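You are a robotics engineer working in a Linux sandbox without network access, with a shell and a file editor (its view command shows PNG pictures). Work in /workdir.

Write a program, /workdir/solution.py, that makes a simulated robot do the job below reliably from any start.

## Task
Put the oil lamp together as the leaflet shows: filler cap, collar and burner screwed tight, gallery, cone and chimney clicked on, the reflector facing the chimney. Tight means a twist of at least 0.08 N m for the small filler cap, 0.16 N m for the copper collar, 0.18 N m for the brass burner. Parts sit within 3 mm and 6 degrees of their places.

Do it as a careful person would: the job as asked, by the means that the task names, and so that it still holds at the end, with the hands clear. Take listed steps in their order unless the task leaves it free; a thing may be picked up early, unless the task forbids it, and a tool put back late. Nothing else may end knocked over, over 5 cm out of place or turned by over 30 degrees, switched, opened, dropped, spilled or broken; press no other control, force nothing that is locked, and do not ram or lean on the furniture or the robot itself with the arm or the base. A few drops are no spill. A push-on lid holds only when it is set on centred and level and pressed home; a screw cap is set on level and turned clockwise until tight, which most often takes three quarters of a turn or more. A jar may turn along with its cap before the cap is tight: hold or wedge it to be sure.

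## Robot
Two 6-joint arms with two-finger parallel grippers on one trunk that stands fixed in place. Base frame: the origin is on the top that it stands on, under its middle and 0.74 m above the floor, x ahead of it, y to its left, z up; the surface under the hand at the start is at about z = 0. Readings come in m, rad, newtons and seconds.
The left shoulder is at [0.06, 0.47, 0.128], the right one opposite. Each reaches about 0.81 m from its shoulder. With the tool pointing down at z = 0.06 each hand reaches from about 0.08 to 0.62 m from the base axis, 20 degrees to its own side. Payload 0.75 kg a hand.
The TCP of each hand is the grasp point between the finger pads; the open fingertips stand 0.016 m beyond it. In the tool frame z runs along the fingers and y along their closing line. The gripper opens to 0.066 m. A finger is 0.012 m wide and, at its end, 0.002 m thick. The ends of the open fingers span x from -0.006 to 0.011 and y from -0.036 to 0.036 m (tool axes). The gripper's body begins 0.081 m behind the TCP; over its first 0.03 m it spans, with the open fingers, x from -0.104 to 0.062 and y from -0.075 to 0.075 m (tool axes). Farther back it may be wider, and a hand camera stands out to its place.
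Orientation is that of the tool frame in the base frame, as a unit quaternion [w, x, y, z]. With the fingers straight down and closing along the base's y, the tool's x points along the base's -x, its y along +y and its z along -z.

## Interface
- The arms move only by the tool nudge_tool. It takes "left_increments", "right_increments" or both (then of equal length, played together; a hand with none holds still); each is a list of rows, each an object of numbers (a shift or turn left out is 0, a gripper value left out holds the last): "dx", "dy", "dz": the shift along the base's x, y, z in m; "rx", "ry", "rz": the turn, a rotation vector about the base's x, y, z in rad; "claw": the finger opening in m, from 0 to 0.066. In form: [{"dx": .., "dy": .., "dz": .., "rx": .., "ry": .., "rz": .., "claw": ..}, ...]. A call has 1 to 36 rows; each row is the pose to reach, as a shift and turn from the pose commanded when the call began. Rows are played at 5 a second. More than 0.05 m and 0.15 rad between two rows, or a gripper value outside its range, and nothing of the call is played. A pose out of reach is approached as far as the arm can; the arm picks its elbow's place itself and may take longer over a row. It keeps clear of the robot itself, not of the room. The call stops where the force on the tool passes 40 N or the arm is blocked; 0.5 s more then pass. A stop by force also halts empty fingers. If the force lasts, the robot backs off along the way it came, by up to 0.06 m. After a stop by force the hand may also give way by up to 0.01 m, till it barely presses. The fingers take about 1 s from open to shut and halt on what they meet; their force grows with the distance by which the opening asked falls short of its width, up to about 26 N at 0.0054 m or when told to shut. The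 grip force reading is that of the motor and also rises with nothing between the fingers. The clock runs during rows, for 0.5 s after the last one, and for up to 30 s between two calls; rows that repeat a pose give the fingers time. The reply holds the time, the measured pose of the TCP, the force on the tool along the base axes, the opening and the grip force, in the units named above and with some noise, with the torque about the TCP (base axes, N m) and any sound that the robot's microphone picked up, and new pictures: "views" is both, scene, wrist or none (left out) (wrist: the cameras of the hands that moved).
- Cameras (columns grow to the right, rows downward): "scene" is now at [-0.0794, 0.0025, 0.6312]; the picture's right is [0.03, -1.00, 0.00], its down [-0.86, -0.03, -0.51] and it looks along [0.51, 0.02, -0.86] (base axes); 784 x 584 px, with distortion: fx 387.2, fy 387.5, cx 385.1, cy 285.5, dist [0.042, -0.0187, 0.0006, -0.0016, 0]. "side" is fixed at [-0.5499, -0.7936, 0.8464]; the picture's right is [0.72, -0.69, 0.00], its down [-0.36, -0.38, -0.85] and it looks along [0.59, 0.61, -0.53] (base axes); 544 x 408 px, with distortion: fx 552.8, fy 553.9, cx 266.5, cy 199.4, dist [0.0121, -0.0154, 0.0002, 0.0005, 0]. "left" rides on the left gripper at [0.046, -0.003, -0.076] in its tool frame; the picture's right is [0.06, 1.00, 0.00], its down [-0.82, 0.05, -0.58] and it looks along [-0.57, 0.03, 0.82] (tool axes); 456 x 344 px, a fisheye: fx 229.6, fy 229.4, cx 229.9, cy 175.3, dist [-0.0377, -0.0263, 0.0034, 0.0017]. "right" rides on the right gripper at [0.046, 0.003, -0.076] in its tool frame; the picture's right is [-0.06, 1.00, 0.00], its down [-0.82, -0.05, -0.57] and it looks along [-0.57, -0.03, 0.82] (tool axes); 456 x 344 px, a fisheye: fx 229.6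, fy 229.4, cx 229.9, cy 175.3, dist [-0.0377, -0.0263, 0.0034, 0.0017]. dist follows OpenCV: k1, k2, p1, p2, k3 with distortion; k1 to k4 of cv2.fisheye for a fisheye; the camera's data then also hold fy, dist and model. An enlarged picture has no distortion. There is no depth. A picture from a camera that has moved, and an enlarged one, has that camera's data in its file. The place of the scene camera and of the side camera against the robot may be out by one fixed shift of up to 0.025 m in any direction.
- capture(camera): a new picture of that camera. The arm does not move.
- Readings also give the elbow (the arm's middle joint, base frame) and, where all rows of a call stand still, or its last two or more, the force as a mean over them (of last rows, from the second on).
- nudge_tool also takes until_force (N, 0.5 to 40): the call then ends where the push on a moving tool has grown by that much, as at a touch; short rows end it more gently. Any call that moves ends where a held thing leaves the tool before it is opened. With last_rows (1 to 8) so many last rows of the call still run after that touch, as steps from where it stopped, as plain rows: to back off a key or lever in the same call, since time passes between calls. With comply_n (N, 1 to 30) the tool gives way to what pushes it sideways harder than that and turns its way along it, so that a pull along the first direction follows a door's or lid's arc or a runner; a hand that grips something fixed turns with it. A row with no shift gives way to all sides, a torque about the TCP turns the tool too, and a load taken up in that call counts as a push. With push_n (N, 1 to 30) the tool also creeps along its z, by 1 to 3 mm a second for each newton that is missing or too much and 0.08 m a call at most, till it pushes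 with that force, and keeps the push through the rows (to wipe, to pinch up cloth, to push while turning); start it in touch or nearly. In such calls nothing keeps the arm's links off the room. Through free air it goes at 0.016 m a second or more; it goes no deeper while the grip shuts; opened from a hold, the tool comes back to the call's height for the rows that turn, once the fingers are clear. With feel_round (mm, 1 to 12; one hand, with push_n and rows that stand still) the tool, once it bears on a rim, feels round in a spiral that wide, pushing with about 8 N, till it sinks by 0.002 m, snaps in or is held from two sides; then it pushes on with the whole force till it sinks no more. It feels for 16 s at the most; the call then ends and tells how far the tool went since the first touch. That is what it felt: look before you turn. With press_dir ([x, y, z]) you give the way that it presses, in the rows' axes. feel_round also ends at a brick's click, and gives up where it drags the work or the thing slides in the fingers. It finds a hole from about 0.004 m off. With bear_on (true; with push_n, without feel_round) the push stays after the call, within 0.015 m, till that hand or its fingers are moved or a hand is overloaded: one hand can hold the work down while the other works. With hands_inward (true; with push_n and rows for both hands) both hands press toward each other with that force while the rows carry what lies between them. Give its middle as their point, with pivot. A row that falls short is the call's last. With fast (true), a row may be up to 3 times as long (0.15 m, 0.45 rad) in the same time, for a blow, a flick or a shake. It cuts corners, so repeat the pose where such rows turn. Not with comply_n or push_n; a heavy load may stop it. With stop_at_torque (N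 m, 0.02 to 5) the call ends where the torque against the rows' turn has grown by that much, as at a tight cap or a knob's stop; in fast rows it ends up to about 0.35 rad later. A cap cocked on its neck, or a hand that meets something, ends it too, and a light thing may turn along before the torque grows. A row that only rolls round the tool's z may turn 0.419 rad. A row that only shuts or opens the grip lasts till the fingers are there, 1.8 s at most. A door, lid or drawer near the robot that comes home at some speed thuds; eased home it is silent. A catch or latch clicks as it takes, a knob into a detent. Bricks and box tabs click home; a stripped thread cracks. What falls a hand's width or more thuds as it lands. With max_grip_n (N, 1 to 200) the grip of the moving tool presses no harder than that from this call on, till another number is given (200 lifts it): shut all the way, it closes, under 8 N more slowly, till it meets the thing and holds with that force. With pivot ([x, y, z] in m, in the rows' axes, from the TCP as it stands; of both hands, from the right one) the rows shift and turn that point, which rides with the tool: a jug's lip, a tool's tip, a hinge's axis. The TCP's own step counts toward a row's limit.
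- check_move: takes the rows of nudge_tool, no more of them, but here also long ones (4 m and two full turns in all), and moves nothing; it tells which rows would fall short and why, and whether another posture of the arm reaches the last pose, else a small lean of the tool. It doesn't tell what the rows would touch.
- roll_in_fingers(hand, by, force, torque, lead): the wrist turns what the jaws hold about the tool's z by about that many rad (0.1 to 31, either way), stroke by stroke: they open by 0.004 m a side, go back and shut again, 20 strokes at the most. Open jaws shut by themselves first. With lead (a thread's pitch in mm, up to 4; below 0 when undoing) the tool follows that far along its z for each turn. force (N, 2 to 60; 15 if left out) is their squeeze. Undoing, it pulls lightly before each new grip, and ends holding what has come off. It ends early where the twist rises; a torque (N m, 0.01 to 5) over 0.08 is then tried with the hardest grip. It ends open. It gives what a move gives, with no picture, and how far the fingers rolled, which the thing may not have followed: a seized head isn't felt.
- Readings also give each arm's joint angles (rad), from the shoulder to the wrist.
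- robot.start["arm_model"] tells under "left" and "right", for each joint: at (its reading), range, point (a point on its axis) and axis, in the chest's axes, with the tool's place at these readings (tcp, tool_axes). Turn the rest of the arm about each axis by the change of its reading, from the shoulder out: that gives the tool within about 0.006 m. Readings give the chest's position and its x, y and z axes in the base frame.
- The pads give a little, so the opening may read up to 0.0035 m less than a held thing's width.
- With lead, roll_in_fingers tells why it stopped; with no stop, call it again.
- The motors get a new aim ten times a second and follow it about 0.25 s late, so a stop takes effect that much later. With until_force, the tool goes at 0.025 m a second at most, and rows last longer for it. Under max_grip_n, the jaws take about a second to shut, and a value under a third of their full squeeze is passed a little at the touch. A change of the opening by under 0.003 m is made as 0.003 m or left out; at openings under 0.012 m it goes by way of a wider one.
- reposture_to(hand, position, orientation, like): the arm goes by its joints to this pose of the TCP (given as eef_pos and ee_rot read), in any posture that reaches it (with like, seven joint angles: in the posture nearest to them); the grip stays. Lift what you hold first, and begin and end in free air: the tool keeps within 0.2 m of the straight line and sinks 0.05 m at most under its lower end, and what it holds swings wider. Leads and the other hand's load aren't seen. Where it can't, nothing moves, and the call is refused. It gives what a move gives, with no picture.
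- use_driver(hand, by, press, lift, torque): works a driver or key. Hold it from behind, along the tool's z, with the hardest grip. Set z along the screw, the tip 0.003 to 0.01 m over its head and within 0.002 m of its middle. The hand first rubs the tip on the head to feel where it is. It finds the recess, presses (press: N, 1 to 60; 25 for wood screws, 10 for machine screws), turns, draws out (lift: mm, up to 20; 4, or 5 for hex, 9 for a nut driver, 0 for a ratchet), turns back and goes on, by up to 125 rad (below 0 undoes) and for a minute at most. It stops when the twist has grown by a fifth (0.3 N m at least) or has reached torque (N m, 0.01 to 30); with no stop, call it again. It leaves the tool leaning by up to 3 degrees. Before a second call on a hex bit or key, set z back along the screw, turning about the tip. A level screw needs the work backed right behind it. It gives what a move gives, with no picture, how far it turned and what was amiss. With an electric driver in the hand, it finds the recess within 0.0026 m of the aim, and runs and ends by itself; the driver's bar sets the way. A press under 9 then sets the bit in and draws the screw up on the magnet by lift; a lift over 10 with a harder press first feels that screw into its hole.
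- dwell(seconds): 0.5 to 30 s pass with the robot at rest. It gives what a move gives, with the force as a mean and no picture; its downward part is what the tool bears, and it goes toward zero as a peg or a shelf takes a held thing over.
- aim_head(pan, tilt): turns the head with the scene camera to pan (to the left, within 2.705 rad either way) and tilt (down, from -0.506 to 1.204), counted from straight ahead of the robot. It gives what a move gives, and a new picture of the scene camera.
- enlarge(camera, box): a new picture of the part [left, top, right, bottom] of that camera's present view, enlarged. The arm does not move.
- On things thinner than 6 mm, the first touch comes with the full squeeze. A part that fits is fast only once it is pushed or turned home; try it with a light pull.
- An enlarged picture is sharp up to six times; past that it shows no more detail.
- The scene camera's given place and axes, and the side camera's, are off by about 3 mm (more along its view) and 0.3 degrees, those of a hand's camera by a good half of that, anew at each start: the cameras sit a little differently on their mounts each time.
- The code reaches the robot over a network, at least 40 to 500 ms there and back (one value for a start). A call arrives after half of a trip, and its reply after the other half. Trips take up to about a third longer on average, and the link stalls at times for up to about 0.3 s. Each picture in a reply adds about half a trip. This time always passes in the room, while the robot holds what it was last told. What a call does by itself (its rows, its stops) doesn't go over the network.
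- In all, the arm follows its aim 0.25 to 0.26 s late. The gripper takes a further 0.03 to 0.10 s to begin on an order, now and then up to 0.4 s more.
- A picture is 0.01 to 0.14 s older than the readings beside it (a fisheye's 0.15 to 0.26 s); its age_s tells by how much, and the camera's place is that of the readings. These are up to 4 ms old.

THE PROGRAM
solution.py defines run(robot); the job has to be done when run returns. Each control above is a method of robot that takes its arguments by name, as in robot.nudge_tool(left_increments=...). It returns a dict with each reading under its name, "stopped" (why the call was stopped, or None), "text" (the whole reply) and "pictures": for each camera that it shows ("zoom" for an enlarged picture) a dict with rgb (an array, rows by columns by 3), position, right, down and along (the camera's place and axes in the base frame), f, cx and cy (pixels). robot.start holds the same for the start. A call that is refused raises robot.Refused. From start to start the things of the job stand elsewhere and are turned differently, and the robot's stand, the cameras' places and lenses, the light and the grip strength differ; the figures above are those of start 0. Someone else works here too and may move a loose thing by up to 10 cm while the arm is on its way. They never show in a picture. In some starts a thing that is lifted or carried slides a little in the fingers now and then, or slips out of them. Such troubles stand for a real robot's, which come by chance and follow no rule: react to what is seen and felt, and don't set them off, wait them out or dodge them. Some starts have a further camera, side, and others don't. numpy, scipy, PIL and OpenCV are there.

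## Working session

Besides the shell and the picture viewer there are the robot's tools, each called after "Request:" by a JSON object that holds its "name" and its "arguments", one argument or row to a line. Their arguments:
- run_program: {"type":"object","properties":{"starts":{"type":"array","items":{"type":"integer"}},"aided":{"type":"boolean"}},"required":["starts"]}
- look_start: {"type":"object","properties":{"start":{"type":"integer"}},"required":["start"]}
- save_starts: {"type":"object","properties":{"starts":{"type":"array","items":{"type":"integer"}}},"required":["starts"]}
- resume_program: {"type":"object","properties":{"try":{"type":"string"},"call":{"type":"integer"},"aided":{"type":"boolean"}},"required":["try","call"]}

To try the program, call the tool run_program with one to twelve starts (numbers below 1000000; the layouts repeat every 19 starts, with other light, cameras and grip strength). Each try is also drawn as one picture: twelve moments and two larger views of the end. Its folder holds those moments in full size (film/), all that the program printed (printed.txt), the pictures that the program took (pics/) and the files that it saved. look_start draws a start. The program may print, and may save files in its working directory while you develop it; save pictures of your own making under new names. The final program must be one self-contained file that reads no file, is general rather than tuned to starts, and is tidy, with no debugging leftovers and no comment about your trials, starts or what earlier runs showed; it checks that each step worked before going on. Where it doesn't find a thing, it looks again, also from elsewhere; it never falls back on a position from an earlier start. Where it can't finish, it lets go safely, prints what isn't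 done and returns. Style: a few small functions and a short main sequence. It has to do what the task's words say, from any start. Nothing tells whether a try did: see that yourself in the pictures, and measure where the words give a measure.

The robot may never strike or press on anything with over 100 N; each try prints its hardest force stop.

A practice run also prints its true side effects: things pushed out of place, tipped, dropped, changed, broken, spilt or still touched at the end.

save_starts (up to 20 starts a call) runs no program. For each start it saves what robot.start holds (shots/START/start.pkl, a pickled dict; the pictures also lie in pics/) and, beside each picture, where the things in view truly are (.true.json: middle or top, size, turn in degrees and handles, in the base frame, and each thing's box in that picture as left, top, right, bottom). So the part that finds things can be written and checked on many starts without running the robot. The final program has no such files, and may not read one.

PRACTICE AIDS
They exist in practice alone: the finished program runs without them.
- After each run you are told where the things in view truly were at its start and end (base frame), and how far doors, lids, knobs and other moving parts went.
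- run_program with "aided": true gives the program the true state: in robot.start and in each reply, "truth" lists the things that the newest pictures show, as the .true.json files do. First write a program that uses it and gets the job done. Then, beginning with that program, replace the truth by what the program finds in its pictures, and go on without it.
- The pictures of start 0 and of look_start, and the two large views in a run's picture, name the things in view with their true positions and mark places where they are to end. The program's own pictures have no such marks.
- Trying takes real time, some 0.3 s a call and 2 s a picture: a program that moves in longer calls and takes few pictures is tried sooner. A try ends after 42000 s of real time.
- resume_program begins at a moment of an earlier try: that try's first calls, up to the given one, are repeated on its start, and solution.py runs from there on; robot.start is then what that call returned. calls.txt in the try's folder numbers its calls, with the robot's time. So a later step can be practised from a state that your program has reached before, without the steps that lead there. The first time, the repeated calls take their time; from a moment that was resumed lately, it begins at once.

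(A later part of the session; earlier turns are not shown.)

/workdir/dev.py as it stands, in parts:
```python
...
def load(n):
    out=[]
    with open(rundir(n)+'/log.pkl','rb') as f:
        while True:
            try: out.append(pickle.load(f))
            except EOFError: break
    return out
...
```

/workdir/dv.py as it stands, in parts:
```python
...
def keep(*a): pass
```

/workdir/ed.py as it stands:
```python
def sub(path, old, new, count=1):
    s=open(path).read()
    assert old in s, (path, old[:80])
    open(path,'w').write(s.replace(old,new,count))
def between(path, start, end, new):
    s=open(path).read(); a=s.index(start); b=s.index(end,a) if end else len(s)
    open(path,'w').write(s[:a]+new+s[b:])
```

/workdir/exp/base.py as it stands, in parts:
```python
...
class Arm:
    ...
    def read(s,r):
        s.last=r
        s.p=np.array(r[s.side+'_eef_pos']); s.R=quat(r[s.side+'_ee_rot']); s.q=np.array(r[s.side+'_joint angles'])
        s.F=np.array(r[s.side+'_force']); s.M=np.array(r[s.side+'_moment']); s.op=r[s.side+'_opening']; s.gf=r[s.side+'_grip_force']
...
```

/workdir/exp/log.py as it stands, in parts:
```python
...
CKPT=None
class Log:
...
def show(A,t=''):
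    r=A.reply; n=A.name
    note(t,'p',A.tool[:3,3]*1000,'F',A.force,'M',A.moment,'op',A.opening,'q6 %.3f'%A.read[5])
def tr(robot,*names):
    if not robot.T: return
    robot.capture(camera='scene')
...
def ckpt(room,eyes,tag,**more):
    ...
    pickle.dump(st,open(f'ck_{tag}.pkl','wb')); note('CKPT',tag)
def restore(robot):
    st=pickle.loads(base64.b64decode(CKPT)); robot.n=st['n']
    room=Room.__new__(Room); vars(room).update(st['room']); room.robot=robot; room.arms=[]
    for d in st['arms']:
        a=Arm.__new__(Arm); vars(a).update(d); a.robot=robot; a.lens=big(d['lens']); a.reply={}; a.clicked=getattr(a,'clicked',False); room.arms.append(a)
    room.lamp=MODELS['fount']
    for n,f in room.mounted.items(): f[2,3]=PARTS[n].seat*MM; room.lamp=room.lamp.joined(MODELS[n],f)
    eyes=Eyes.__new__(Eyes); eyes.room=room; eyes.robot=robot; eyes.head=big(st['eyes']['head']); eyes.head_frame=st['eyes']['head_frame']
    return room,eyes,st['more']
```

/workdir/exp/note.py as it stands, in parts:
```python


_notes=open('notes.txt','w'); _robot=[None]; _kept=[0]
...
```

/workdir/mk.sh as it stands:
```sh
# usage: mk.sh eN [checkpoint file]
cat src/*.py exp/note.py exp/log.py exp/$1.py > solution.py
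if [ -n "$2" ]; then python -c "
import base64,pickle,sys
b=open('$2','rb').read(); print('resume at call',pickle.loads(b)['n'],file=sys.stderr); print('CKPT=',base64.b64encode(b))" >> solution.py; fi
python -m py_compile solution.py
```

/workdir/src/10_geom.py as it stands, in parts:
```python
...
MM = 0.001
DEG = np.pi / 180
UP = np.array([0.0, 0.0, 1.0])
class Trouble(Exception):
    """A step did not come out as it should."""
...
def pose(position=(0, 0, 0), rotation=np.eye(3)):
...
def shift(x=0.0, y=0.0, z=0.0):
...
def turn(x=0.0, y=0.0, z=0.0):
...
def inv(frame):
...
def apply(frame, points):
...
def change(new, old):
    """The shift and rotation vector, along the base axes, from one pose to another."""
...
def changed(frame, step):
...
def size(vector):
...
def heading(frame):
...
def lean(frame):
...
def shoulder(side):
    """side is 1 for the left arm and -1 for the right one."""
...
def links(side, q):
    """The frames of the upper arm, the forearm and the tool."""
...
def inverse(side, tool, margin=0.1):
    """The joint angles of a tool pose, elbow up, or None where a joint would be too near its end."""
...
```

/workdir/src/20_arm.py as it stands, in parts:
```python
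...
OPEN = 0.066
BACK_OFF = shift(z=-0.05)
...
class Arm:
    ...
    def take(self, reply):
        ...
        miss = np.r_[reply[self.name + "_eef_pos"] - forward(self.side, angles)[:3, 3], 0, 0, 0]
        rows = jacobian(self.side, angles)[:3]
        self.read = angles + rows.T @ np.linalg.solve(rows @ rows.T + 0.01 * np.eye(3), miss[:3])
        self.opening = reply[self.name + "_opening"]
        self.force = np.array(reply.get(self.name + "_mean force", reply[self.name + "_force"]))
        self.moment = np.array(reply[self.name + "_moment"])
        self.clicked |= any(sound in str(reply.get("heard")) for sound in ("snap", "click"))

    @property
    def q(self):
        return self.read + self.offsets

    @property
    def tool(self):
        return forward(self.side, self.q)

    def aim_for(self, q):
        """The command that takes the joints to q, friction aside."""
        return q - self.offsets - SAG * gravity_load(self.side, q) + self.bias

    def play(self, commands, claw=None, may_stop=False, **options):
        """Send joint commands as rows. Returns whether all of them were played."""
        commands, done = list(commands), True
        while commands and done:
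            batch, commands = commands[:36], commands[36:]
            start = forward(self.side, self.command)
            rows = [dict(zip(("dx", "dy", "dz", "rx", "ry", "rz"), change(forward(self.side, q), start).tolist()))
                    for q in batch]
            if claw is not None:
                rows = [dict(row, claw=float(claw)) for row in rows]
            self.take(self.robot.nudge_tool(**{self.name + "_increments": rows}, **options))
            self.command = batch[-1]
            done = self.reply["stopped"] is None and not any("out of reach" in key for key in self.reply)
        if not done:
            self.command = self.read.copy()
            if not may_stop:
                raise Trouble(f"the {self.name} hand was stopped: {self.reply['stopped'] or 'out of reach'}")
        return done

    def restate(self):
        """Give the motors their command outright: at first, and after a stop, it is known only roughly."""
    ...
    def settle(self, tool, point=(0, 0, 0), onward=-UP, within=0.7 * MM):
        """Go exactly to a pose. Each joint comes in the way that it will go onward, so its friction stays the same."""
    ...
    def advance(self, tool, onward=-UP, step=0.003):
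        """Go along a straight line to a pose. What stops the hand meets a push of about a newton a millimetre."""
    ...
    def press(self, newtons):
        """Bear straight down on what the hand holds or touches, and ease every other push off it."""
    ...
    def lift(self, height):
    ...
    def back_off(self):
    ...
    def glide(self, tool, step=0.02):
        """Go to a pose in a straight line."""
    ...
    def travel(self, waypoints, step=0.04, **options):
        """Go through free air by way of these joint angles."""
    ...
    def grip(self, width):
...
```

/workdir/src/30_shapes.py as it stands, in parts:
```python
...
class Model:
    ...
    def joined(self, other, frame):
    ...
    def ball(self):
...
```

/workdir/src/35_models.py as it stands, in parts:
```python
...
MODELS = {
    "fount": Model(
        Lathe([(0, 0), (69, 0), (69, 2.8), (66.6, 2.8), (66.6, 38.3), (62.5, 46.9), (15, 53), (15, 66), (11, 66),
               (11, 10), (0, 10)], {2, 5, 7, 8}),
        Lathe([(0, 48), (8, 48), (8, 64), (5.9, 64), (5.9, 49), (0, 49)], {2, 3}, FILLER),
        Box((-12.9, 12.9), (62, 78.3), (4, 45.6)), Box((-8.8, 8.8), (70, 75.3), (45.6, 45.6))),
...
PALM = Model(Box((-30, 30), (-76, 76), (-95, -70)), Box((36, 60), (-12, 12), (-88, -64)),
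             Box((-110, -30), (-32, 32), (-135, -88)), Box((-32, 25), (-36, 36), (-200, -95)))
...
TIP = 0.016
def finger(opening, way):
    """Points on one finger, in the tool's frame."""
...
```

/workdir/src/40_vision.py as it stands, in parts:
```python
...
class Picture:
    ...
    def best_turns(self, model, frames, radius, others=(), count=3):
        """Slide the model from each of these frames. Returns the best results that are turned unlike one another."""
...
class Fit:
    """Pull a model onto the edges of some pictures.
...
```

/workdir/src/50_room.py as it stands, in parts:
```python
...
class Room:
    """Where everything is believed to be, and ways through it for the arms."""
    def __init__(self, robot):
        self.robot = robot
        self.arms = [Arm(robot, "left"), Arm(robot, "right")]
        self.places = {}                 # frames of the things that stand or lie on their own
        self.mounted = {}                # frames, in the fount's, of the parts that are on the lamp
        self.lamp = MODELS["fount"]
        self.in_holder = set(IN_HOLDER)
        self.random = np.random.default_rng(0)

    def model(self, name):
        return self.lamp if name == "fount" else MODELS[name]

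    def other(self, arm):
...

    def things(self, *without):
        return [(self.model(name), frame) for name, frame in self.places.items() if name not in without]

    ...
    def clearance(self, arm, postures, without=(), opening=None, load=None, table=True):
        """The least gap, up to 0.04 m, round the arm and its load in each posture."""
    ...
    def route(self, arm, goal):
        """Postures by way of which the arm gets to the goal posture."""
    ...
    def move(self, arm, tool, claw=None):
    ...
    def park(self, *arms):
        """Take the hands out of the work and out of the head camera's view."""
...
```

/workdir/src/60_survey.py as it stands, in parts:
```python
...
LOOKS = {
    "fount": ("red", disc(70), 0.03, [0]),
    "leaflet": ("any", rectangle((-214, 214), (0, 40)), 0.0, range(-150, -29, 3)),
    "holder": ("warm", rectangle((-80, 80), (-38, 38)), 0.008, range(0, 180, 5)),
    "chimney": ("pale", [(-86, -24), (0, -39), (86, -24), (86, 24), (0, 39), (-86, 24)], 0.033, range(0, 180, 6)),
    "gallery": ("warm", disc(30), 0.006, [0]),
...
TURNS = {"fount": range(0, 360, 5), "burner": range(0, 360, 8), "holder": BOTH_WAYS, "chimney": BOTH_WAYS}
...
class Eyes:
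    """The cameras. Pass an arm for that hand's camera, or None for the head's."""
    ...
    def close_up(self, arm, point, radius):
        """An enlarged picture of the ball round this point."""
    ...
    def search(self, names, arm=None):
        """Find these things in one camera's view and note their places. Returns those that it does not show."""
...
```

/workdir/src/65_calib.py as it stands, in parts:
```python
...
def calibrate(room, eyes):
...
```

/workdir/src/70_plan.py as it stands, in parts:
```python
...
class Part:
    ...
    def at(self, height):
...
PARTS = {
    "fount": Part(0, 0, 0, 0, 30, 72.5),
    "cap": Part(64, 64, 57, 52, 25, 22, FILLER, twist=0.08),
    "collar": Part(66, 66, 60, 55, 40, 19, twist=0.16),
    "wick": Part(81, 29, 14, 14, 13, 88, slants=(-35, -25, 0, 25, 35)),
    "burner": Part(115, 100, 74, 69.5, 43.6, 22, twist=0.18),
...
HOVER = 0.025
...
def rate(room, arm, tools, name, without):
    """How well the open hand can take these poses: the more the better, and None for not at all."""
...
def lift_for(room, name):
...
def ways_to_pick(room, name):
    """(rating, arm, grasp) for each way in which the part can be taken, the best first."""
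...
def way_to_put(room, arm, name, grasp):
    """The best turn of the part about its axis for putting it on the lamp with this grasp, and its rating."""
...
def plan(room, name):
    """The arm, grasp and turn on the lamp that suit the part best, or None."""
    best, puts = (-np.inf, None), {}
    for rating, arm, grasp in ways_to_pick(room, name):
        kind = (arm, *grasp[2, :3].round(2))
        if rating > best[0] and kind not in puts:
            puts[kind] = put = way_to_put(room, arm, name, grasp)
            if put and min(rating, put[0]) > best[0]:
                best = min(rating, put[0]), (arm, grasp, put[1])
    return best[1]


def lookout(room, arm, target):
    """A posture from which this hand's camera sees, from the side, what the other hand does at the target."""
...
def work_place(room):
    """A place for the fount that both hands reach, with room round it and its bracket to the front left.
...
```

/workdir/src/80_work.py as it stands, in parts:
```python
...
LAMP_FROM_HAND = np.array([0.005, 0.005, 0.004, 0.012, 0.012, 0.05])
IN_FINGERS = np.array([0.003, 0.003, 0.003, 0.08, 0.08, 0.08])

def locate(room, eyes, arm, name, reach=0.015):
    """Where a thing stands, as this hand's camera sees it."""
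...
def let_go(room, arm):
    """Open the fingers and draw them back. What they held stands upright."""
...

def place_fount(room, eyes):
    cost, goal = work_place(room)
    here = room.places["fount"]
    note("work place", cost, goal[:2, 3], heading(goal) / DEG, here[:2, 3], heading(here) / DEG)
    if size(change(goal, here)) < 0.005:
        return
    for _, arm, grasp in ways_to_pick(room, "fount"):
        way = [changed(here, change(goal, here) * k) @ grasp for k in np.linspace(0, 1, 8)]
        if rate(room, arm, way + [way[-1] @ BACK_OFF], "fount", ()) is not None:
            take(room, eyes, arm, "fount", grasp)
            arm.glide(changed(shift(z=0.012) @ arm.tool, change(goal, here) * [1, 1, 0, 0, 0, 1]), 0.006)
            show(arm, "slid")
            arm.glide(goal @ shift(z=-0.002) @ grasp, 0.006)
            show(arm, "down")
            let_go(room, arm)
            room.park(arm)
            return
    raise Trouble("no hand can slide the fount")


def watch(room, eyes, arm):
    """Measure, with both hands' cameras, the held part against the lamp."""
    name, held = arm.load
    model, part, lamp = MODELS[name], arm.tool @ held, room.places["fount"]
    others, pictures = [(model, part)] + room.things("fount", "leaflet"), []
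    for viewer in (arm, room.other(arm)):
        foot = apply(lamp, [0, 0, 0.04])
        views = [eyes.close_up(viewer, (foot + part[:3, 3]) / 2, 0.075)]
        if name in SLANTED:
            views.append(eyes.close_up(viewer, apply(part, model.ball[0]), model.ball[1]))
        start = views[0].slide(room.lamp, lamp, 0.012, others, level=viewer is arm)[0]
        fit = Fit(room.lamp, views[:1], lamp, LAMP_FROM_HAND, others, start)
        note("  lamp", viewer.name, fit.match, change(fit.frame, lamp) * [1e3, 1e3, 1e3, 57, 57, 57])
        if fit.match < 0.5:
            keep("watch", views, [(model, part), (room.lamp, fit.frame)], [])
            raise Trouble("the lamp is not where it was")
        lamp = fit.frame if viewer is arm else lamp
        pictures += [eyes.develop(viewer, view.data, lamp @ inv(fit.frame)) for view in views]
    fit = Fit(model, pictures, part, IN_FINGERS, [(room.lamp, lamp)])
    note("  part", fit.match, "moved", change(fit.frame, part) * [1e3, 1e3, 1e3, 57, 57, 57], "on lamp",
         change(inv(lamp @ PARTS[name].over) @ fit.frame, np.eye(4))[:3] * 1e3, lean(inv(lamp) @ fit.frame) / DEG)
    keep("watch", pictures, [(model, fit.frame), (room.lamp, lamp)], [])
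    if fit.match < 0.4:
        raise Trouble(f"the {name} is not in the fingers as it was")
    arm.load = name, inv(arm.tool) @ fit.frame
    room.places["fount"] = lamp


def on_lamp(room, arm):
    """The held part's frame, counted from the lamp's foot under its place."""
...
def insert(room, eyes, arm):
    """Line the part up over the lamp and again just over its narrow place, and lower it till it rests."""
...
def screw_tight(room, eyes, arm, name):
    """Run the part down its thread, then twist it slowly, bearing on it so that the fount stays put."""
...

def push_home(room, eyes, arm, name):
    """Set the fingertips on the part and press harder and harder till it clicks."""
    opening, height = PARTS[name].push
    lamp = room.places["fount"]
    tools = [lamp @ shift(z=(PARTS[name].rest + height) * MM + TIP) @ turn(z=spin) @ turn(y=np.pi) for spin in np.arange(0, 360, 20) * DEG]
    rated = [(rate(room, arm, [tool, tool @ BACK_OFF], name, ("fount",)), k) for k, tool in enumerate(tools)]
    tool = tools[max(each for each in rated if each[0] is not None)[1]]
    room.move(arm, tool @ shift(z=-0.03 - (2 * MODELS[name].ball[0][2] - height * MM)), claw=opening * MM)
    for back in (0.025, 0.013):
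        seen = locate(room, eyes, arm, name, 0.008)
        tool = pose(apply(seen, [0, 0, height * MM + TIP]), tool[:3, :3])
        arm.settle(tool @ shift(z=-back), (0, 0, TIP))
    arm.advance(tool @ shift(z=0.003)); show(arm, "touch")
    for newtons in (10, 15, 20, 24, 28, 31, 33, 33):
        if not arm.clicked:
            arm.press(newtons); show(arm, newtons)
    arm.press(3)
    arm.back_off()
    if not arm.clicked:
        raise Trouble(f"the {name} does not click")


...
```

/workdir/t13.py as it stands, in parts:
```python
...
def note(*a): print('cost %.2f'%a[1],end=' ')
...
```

```bash
cd /workdir; cat > /tmp/p.py <<'E'
from ed import *
sub('src/20_arm.py','''            self.command = self.read.copy()
''','''            self.command = self.read.copy()
            if "left the tool" in str(self.reply["stopped"]):
                self.load, may_stop = None, False
''')
sub('src/50_room.py','''        self.lamp = MODELS["fount"]
''','''        self.lamp = MODELS["fount"]
        self.set_on = None               # the part that stands on the lamp, but is not yet known to be fast
''')
sub('src/50_room.py','''    def things(self''','''    def holder_of(self, name):
        return next((arm for arm in self.arms if arm.load and arm.load[0] == name), None)

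    def things(self''')
between('src/80_work.py','def place_fount(','def watch(','''def place_fount(room, eyes):
    """Move the fount, just clear of the table and of what lies in its way, to where both hands can work on it."""
    goal, height = work_place(room)
    here = room.places["fount"]
    note("fount to", goal[:2, 3], heading(goal) / DEG, "from", here[:2, 3], heading(here) / DEG, height)
    if size(change(goal, here)[:2]) < 0.012 and abs(change(goal, here)[5]) < 10 * DEG:
        return
    for _, arm, grasp in ways_to_pick(room, "fount"):
        way = [changed(here, change(goal, here) * k) @ grasp for k in np.linspace(0, 1, 8)]
        if rate(room, arm, way + [way[-1] @ BACK_OFF], "fount", ()) is not None:
            take(room, eyes, arm, "fount", grasp)
            arm.lift(height + WEIGHT_DROOP)
            show(arm, "lifted")
            arm.glide(shift(z=height + WEIGHT_DROOP) @ goal @ inv(arm.load[1]), 0.006)
            show(arm, "slid")
            arm.advance(shift(z=-0.002) @ goal @ inv(arm.load[1]))
            show(arm, "down")
            let_go(room, arm)
            return
    raise Trouble("no hand can move the fount")


''')
sub('src/80_work.py','IN_FINGERS =','WEIGHT_DROOP = 0.009\nIN_FINGERS =')
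between('src/80_work.py','def push_home(',None,'''def pressing_pose(room, arm, name):
    """The tool's axes for pressing on the part: upright, or leaning as little as its reach allows."""
    tips = apply(room.places[name], [0, 0, PARTS[name].push[1] * MM])
    above = 2 * MODELS[name].ball[0][2] - PARTS[name].push[1] * MM + 0.02
    ways = []
    for spin, slant in product(np.arange(0, 360, 15) * DEG, np.array([0, -10, 10, -20, 20, -30, 30]) * DEG):
        tool = pose(tips) @ turn(z=spin) @ turn(y=np.pi + slant) @ shift(z=-TIP)
        rating = rate(room, arm, [tool, shift(z=above) @ tool], name, ("fount",))
        if rating is not None:
            ways.append((rating - 0.8 * abs(slant), tool, above))
    if not ways:
        raise Trouble(f"the {arm.name} hand cannot press on the {name}")
    return max(ways, key=lambda way: way[0])[1:]


def push_home(room, eyes, arm, name):
    """Set the fingertips on the part and press harder and harder till it clicks."""
    opening, height = PARTS[name].push
    tool, above = pressing_pose(room, arm, name)
    note("press slant", 180 - lean(tool) / DEG)
    room.move(arm, shift(z=above) @ tool, claw=opening * MM)
    for rise in (above - 0.005, 0.013):
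        room.places[name] = locate(room, eyes, arm, name, 0.008)
        tool = pose(apply(room.places[name], [0, 0, height * MM]), tool[:3, :3]) @ shift(z=-TIP)
        arm.settle(shift(z=rise) @ tool, (0, 0, TIP))
    arm.advance(shift(z=-0.003) @ tool); show(arm, "touch")
    for newtons in (10, 15, 20, 24, 28, 31, 33, 33):
        if not room.clicked:
            arm.press(newtons); show(arm, newtons)
    arm.press(3)
    arm.lift(above)
    if not room.clicked:
        raise Trouble(f"the {name} does not click")
''')
sub('src/50_room.py','''    def model(self''','''    @property
    def clicked(self):
        return any(arm.clicked for arm in self.arms)

    def model(self''')
open('src/90_main.py','w').write('''

# ---------------------------------------------------------------- the steps

def seen_on_lamp(room, eyes, name):
    """The frame in which the head's camera sees the part on the lamp, or None."""
    part, model, lamp = PARTS[name], MODELS[name], room.places["fount"]
    guess = lamp @ part.at((part.seat + part.rest) / 2)
    picture = eyes.close_up(None, apply(guess, model.ball[0]), model.ball[1] + 0.02)
    others = [(room.lamp, lamp)]
    turned = [guess @ turn(z=degrees * DEG) for degrees in (TURNS[name] if name == "burner" else [0])]
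    guesses = [pose(guess[:3, 3], frame[:3, :3]) for frame in picture.best_turns(model, turned, 0.003, others)]
    fit = max((Fit(model, [picture], frame, ON_LAMP, others) for frame in guesses), key=lambda each: each.match)
    note("on lamp", name, fit.match, change(fit.frame, lamp @ part.at(part.seat)) * [1e3, 1e3, 1e3, 57, 57, 57])
    keep("confirm", [picture], [(model, fit.frame), (room.lamp, lamp)], [])
    return fit.frame if fit.match > 0.45 else None


def survey(room, eyes, *needed):
    """With the hands out of the way, find everything that is neither held nor on the lamp."""
    room.park()
    room.places.pop(room.set_on, None)
    before = dict(room.places)
    missing = eyes.search([name for name in LOOKS if name not in (room.set_on, *room.mounted) and not room.holder_of(name)])
    room.places.update({name: before[name] for name in missing if name in before})
    note("missing", missing)
    for name in needed:
        if name in missing:
            raise Trouble(f"the {name} is not to be seen")
    if room.set_on:
        frame = seen_on_lamp(room, eyes, room.set_on)
        if frame is None:
            name, room.set_on = room.set_on, None
            raise Trouble(f"the {name} is not on the lamp")
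        room.places[room.set_on] = frame


def pick_up(room, eyes, name):
    planned = plan(room, name)
    if not planned:
        raise Trouble(f"no hand can take the {name}")
    arm, grasp = planned
    note("PICK", name, arm.name, 180 - lean(grasp) / DEG)
    take(room, eyes, arm, name, grasp)
    height = lift_for(room, name)
    room.in_holder.discard(name)
    arm.lift(height)
    return arm


def put_on(room, eyes, arm):
    """Set the held part on the lamp, with the other hand watching."""
    (name, held), watcher = arm.load, room.other(arm)
    part, lamp = PARTS[name], room.places["fount"]
    way = way_to_put(room, arm, name, inv(held))
    if not way:
        raise Trouble(f"the {arm.name} hand cannot bring the {name} to the lamp")
    room.move(arm, lamp @ part.at(part.top + HOVER / MM) @ turn(z=way[1]) @ inv(held))
    watcher.travel(room.route(watcher, lookout(room, watcher, apply(lamp, part.at(part.gate)[:3, 3]))), claw=OPEN)
    arm.clicked = watcher.clicked = False
    watch(room, eyes, arm)
    insert(room, eyes, arm)
    room.set_on = name
    let_go(room, arm)


def fasten(room, eyes, name):
    part = PARTS[name]
    arm = min(room.arms, key=lambda arm: size(room.places[name][:3, 3] - shoulder(arm.side)))
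    room.park(room.other(arm))
    if part.twist:
        screw_tight(room, eyes, arm, name)
    elif part.push and not room.clicked:
        push_home(room, eyes, arm, name)


def fit_part(room, eyes, name):
    """One try at a step of the leaflet, from wherever the last try left off."""
    if room.set_on != name:
        put_on(room, eyes, room.holder_of(name) or pick_up(room, eyes, name))
        tr(room.robot, name, "fount")
    fasten(room, eyes, name)
    survey(room, eyes, "fount")
    frame = inv(room.places["fount"]) @ room.places[name]
    if abs(frame[2, 3] / MM - PARTS[name].seat) > 3.5:
        raise Trouble(f"the {name} does not sit in its place")
    room.mounted[name] = PARTS[name].at(PARTS[name].seat) @ turn(z=heading(frame))
    room.lamp, room.set_on = room.lamp.joined(MODELS[name], room.mounted[name]), None
    del room.places[name]


def withdraw(room, arm):
    """After trouble, get the hand clear of what it was working at."""
    arm.restate()
    if arm.load and arm.load[0] in (room.set_on, "fount"):
        let_go(room, arm)
    elif arm.load:
        name = arm.load[0]
        frame = on_lamp(room, arm)
        if size(frame[:2, 3]) < 0.03:
            arm.lift(max(PARTS[name].top * MM + HOVER - frame[2, 3], 0.01))
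    elif arm.tool[2, 3] < 0.26:
        arm.grip(min(max(arm.opening + 0.016, 0.03), OPEN))
        if inverse(arm.side, arm.tool @ BACK_OFF, 0.02) is not None:
            arm.back_off()


def keep_trying(room, eyes, step, name, tries=6):
    for attempt in range(tries):
        try:
            if attempt:
                for arm in room.arms:
                    withdraw(room, arm)
                survey(room, eyes, "fount", name)
            return step(room, eyes, name)
        except (Trouble, room.robot.Refused) as trouble:
            print(f"{name}: {trouble}")
            note("TROUBLE", name, trouble)
    raise Trouble(f"the step with the {name} failed {tries} times")


def set_out(room, eyes, name):
    survey(room, eyes, name)
    place_fount(room, eyes)
    survey(room, eyes, name)
''')
sub('src/80_work.py','WEIGHT_DROOP =','ON_LAMP = np.array([0.0004, 0.0004, 0.005, 0.01, 0.01, 0.2])\nWEIGHT_DROOP =')
sub('src/70_plan.py','"""The arm, grasp and turn on the lamp that suit the part best, or None."""','"""The arm and grasp that suit the part best, where it is and on the lamp, or None."""')
sub('src/70_plan.py','(arm, grasp, put[1])','(arm, grasp)')
sub('exp/log.py',"vars(room).update(st['room']);","room.set_on=None; vars(room).update(st['room']);")
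E
python /tmp/p.py
cat > exp/e20.py <<'E'
def run(robot):
    robot=Log(robot)
    if CKPT:
        room,eyes,more=restore(robot)
        for a in room.arms: a.take(robot.start) if a.name+'_force' in robot.start else None
        survey(room,eyes,'fount')
    else:
        room=Room(robot); eyes=Eyes(room)
        calibrate(room,eyes); ckpt(room,eyes,'calib')
    try:
        if not room.mounted: keep_trying(room,eyes,set_out,'fount'); tr(robot,'fount'); ckpt(room,eyes,'fount')
        for name in list(PARTS)[1:]:
            if name not in room.mounted:
                keep_trying(room,eyes,fit_part,name,3); tr(robot,name,'fount'); ckpt(room,eyes,name)
        print('DONE')
    except Trouble as t: print('GAVE UP',t)
E
sh mk.sh e20 runs/036_start0/ck_cone.pkl
```

```text
resume at call 657
```

Request:
{"name": "resume_program", "arguments": {
  "try": "036_start0",
  "call": 657,
  "aided": true
}}

```text
start 0: the program ran to its end; ended at 1365 s after 27 calls; force stops 0; side effects: lamp chimney is still touched; picture: runs/038_start0/film.png
truly, at the start (base frame, m): lamp fount middle [0.255, -0.079, 0.033], turned -109.0 degrees; lamp wick middle [0.178, 0.341, 0.056], turned -66.0 degrees; tin reflector middle [0.202, 0.271, 0.097], turned -66.0 degrees; small filler cap middle [0.172, 0.076, 0.01], turned -16.0 degrees; copper collar middle [0.238, 0.122, 0.013], turned -175.0 degrees; brass burner middle [0.142, 0.148, 0.017], turned 111.0 degrees; pronged gallery middle [0.073, -0.173, 0.007], turned -81.0 degrees; flame cone middle [0.352, 0.13, 0.016], turned 43.0 degrees; glass chimney middle [0.31, -0.274, 0.031], turned 11.0 degrees; leaflet middle [0.519, -0.015, 0.133], turned -85.0 degrees; wick holder middle [0.197,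 0.299, 0.023], turned -66.0 degrees
truly, at the end (base frame, m): lamp fount middle [0.215, -0.02, 0.033], turned -75.0 degrees; tin reflector middle [0.202, 0.271, 0.097], turned -66.0 degrees; small filler cap middle [0.184, 0.023, 0.062], turned -10.0 degrees; copper collar middle [0.211, -0.021, 0.068], turned 173.0 degrees; brass burner middle [0.214, -0.016, 0.085], turned 63.0 degrees; pronged gallery middle [0.211, -0.021, 0.099], turned -93.0 degrees; flame cone middle [0.211, -0.021, 0.111], turned 45.0 degrees; glass chimney middle [0.305, -0.533, 0.263], turned 5.0 degrees; wick holder middle [0.197, 0.299, 0.023], turned -66.0 degrees; leaflet middle [0.43, -0.781, 0.133], turned 0.0 degrees
chimney: the right hand cannot bring the chimney to the lamp
chimney: the right hand cannot bring the chimney to the lamp
chimney: the right hand cannot bring the chimney to the lamp
GAVE UP the step with the chimney failed 3 times
```

```bash
cd /workdir; cat > /tmp/p.py <<'E'
from ed import *
between('src/50_room.py','    def clearance(','        spine =','''    def clearance(self, arm, postures, without=(), opening=None, table=True):
        """The least gap, up to 0.04 m, round the arm in each posture: with its load, or empty and at this opening."""
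        frames = np.array([links(arm.side, q) for q in postures])
        hand = [PALM.skin] + [finger(arm.opening if opening is None else opening, way) for way in (1, -1)]
        if arm.load and opening is None:
            hand.append(apply(arm.load[1], self.model(arm.load[0]).skin))
''')
E
python /tmp/p.py; sh mk.sh e20 runs/036_start0/ck_cone.pkl
```

```text
resume at call 657
```

Request:
{"name": "resume_program", "arguments": {
  "try": "036_start0",
  "call": 657,
  "aided": true
}}

```text
start 0: the program ran to its end; ended at 2412 s after 623 calls; force stops 0; side effects: lamp reflector is still touched; picture: runs/039_start0/film.png
truly, at the start (base frame, m): lamp fount middle [0.255, -0.079, 0.033], turned -109.0 degrees; lamp wick middle [0.178, 0.341, 0.056], turned -66.0 degrees; tin reflector middle [0.202, 0.271, 0.097], turned -66.0 degrees; small filler cap middle [0.172, 0.076, 0.01], turned -16.0 degrees; copper collar middle [0.238, 0.122, 0.013], turned -175.0 degrees; brass burner middle [0.142, 0.148, 0.017], turned 111.0 degrees; pronged gallery middle [0.073, -0.173, 0.007], turned -81.0 degrees; flame cone middle [0.352, 0.13, 0.016], turned 43.0 degrees; glass chimney middle [0.31, -0.274, 0.031], turned 11.0 degrees; leaflet middle [0.519, -0.015, 0.133], turned -85.0 degrees; wick holder middle [0.197, 0.299, 0.023], turned -66.0 degrees
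truly, at the end (base frame, m): lamp fount middle [0.214, -0.02, 0.033], turned -74.0 degrees; tin reflector middle [0.276, -0.003, 0.107], turned -74.0 degrees; small filler cap middle [0.183, 0.023, 0.062], turned -9.0 degrees; copper collar middle [0.21, -0.021, 0.068], turned 174.0 degrees; brass burner middle [0.213, -0.016, 0.085], turned 64.0 degrees; pronged gallery middle [0.21, -0.021, 0.099], turned -92.0 degrees; flame cone middle [0.21, -0.021, 0.111], turned 46.0 degrees; glass chimney middle [0.21, -0.021, 0.17], turned -9.0 degrees; leaflet middle [0.519, -0.015, 0.133], turned -85.0 degrees; wick holder middle [0.198, 0.299, 0.023], turned -65.0 degrees
chimney: the right hand was stopped: stopped in row 5 (right hand): the held thing left the tool; the commanded pose is now the measured one
reflector: the reflector does not go in
reflector: the reflector does not go in
reflector: the reflector does not go in
GAVE UP the step with the reflector failed 3 times
```

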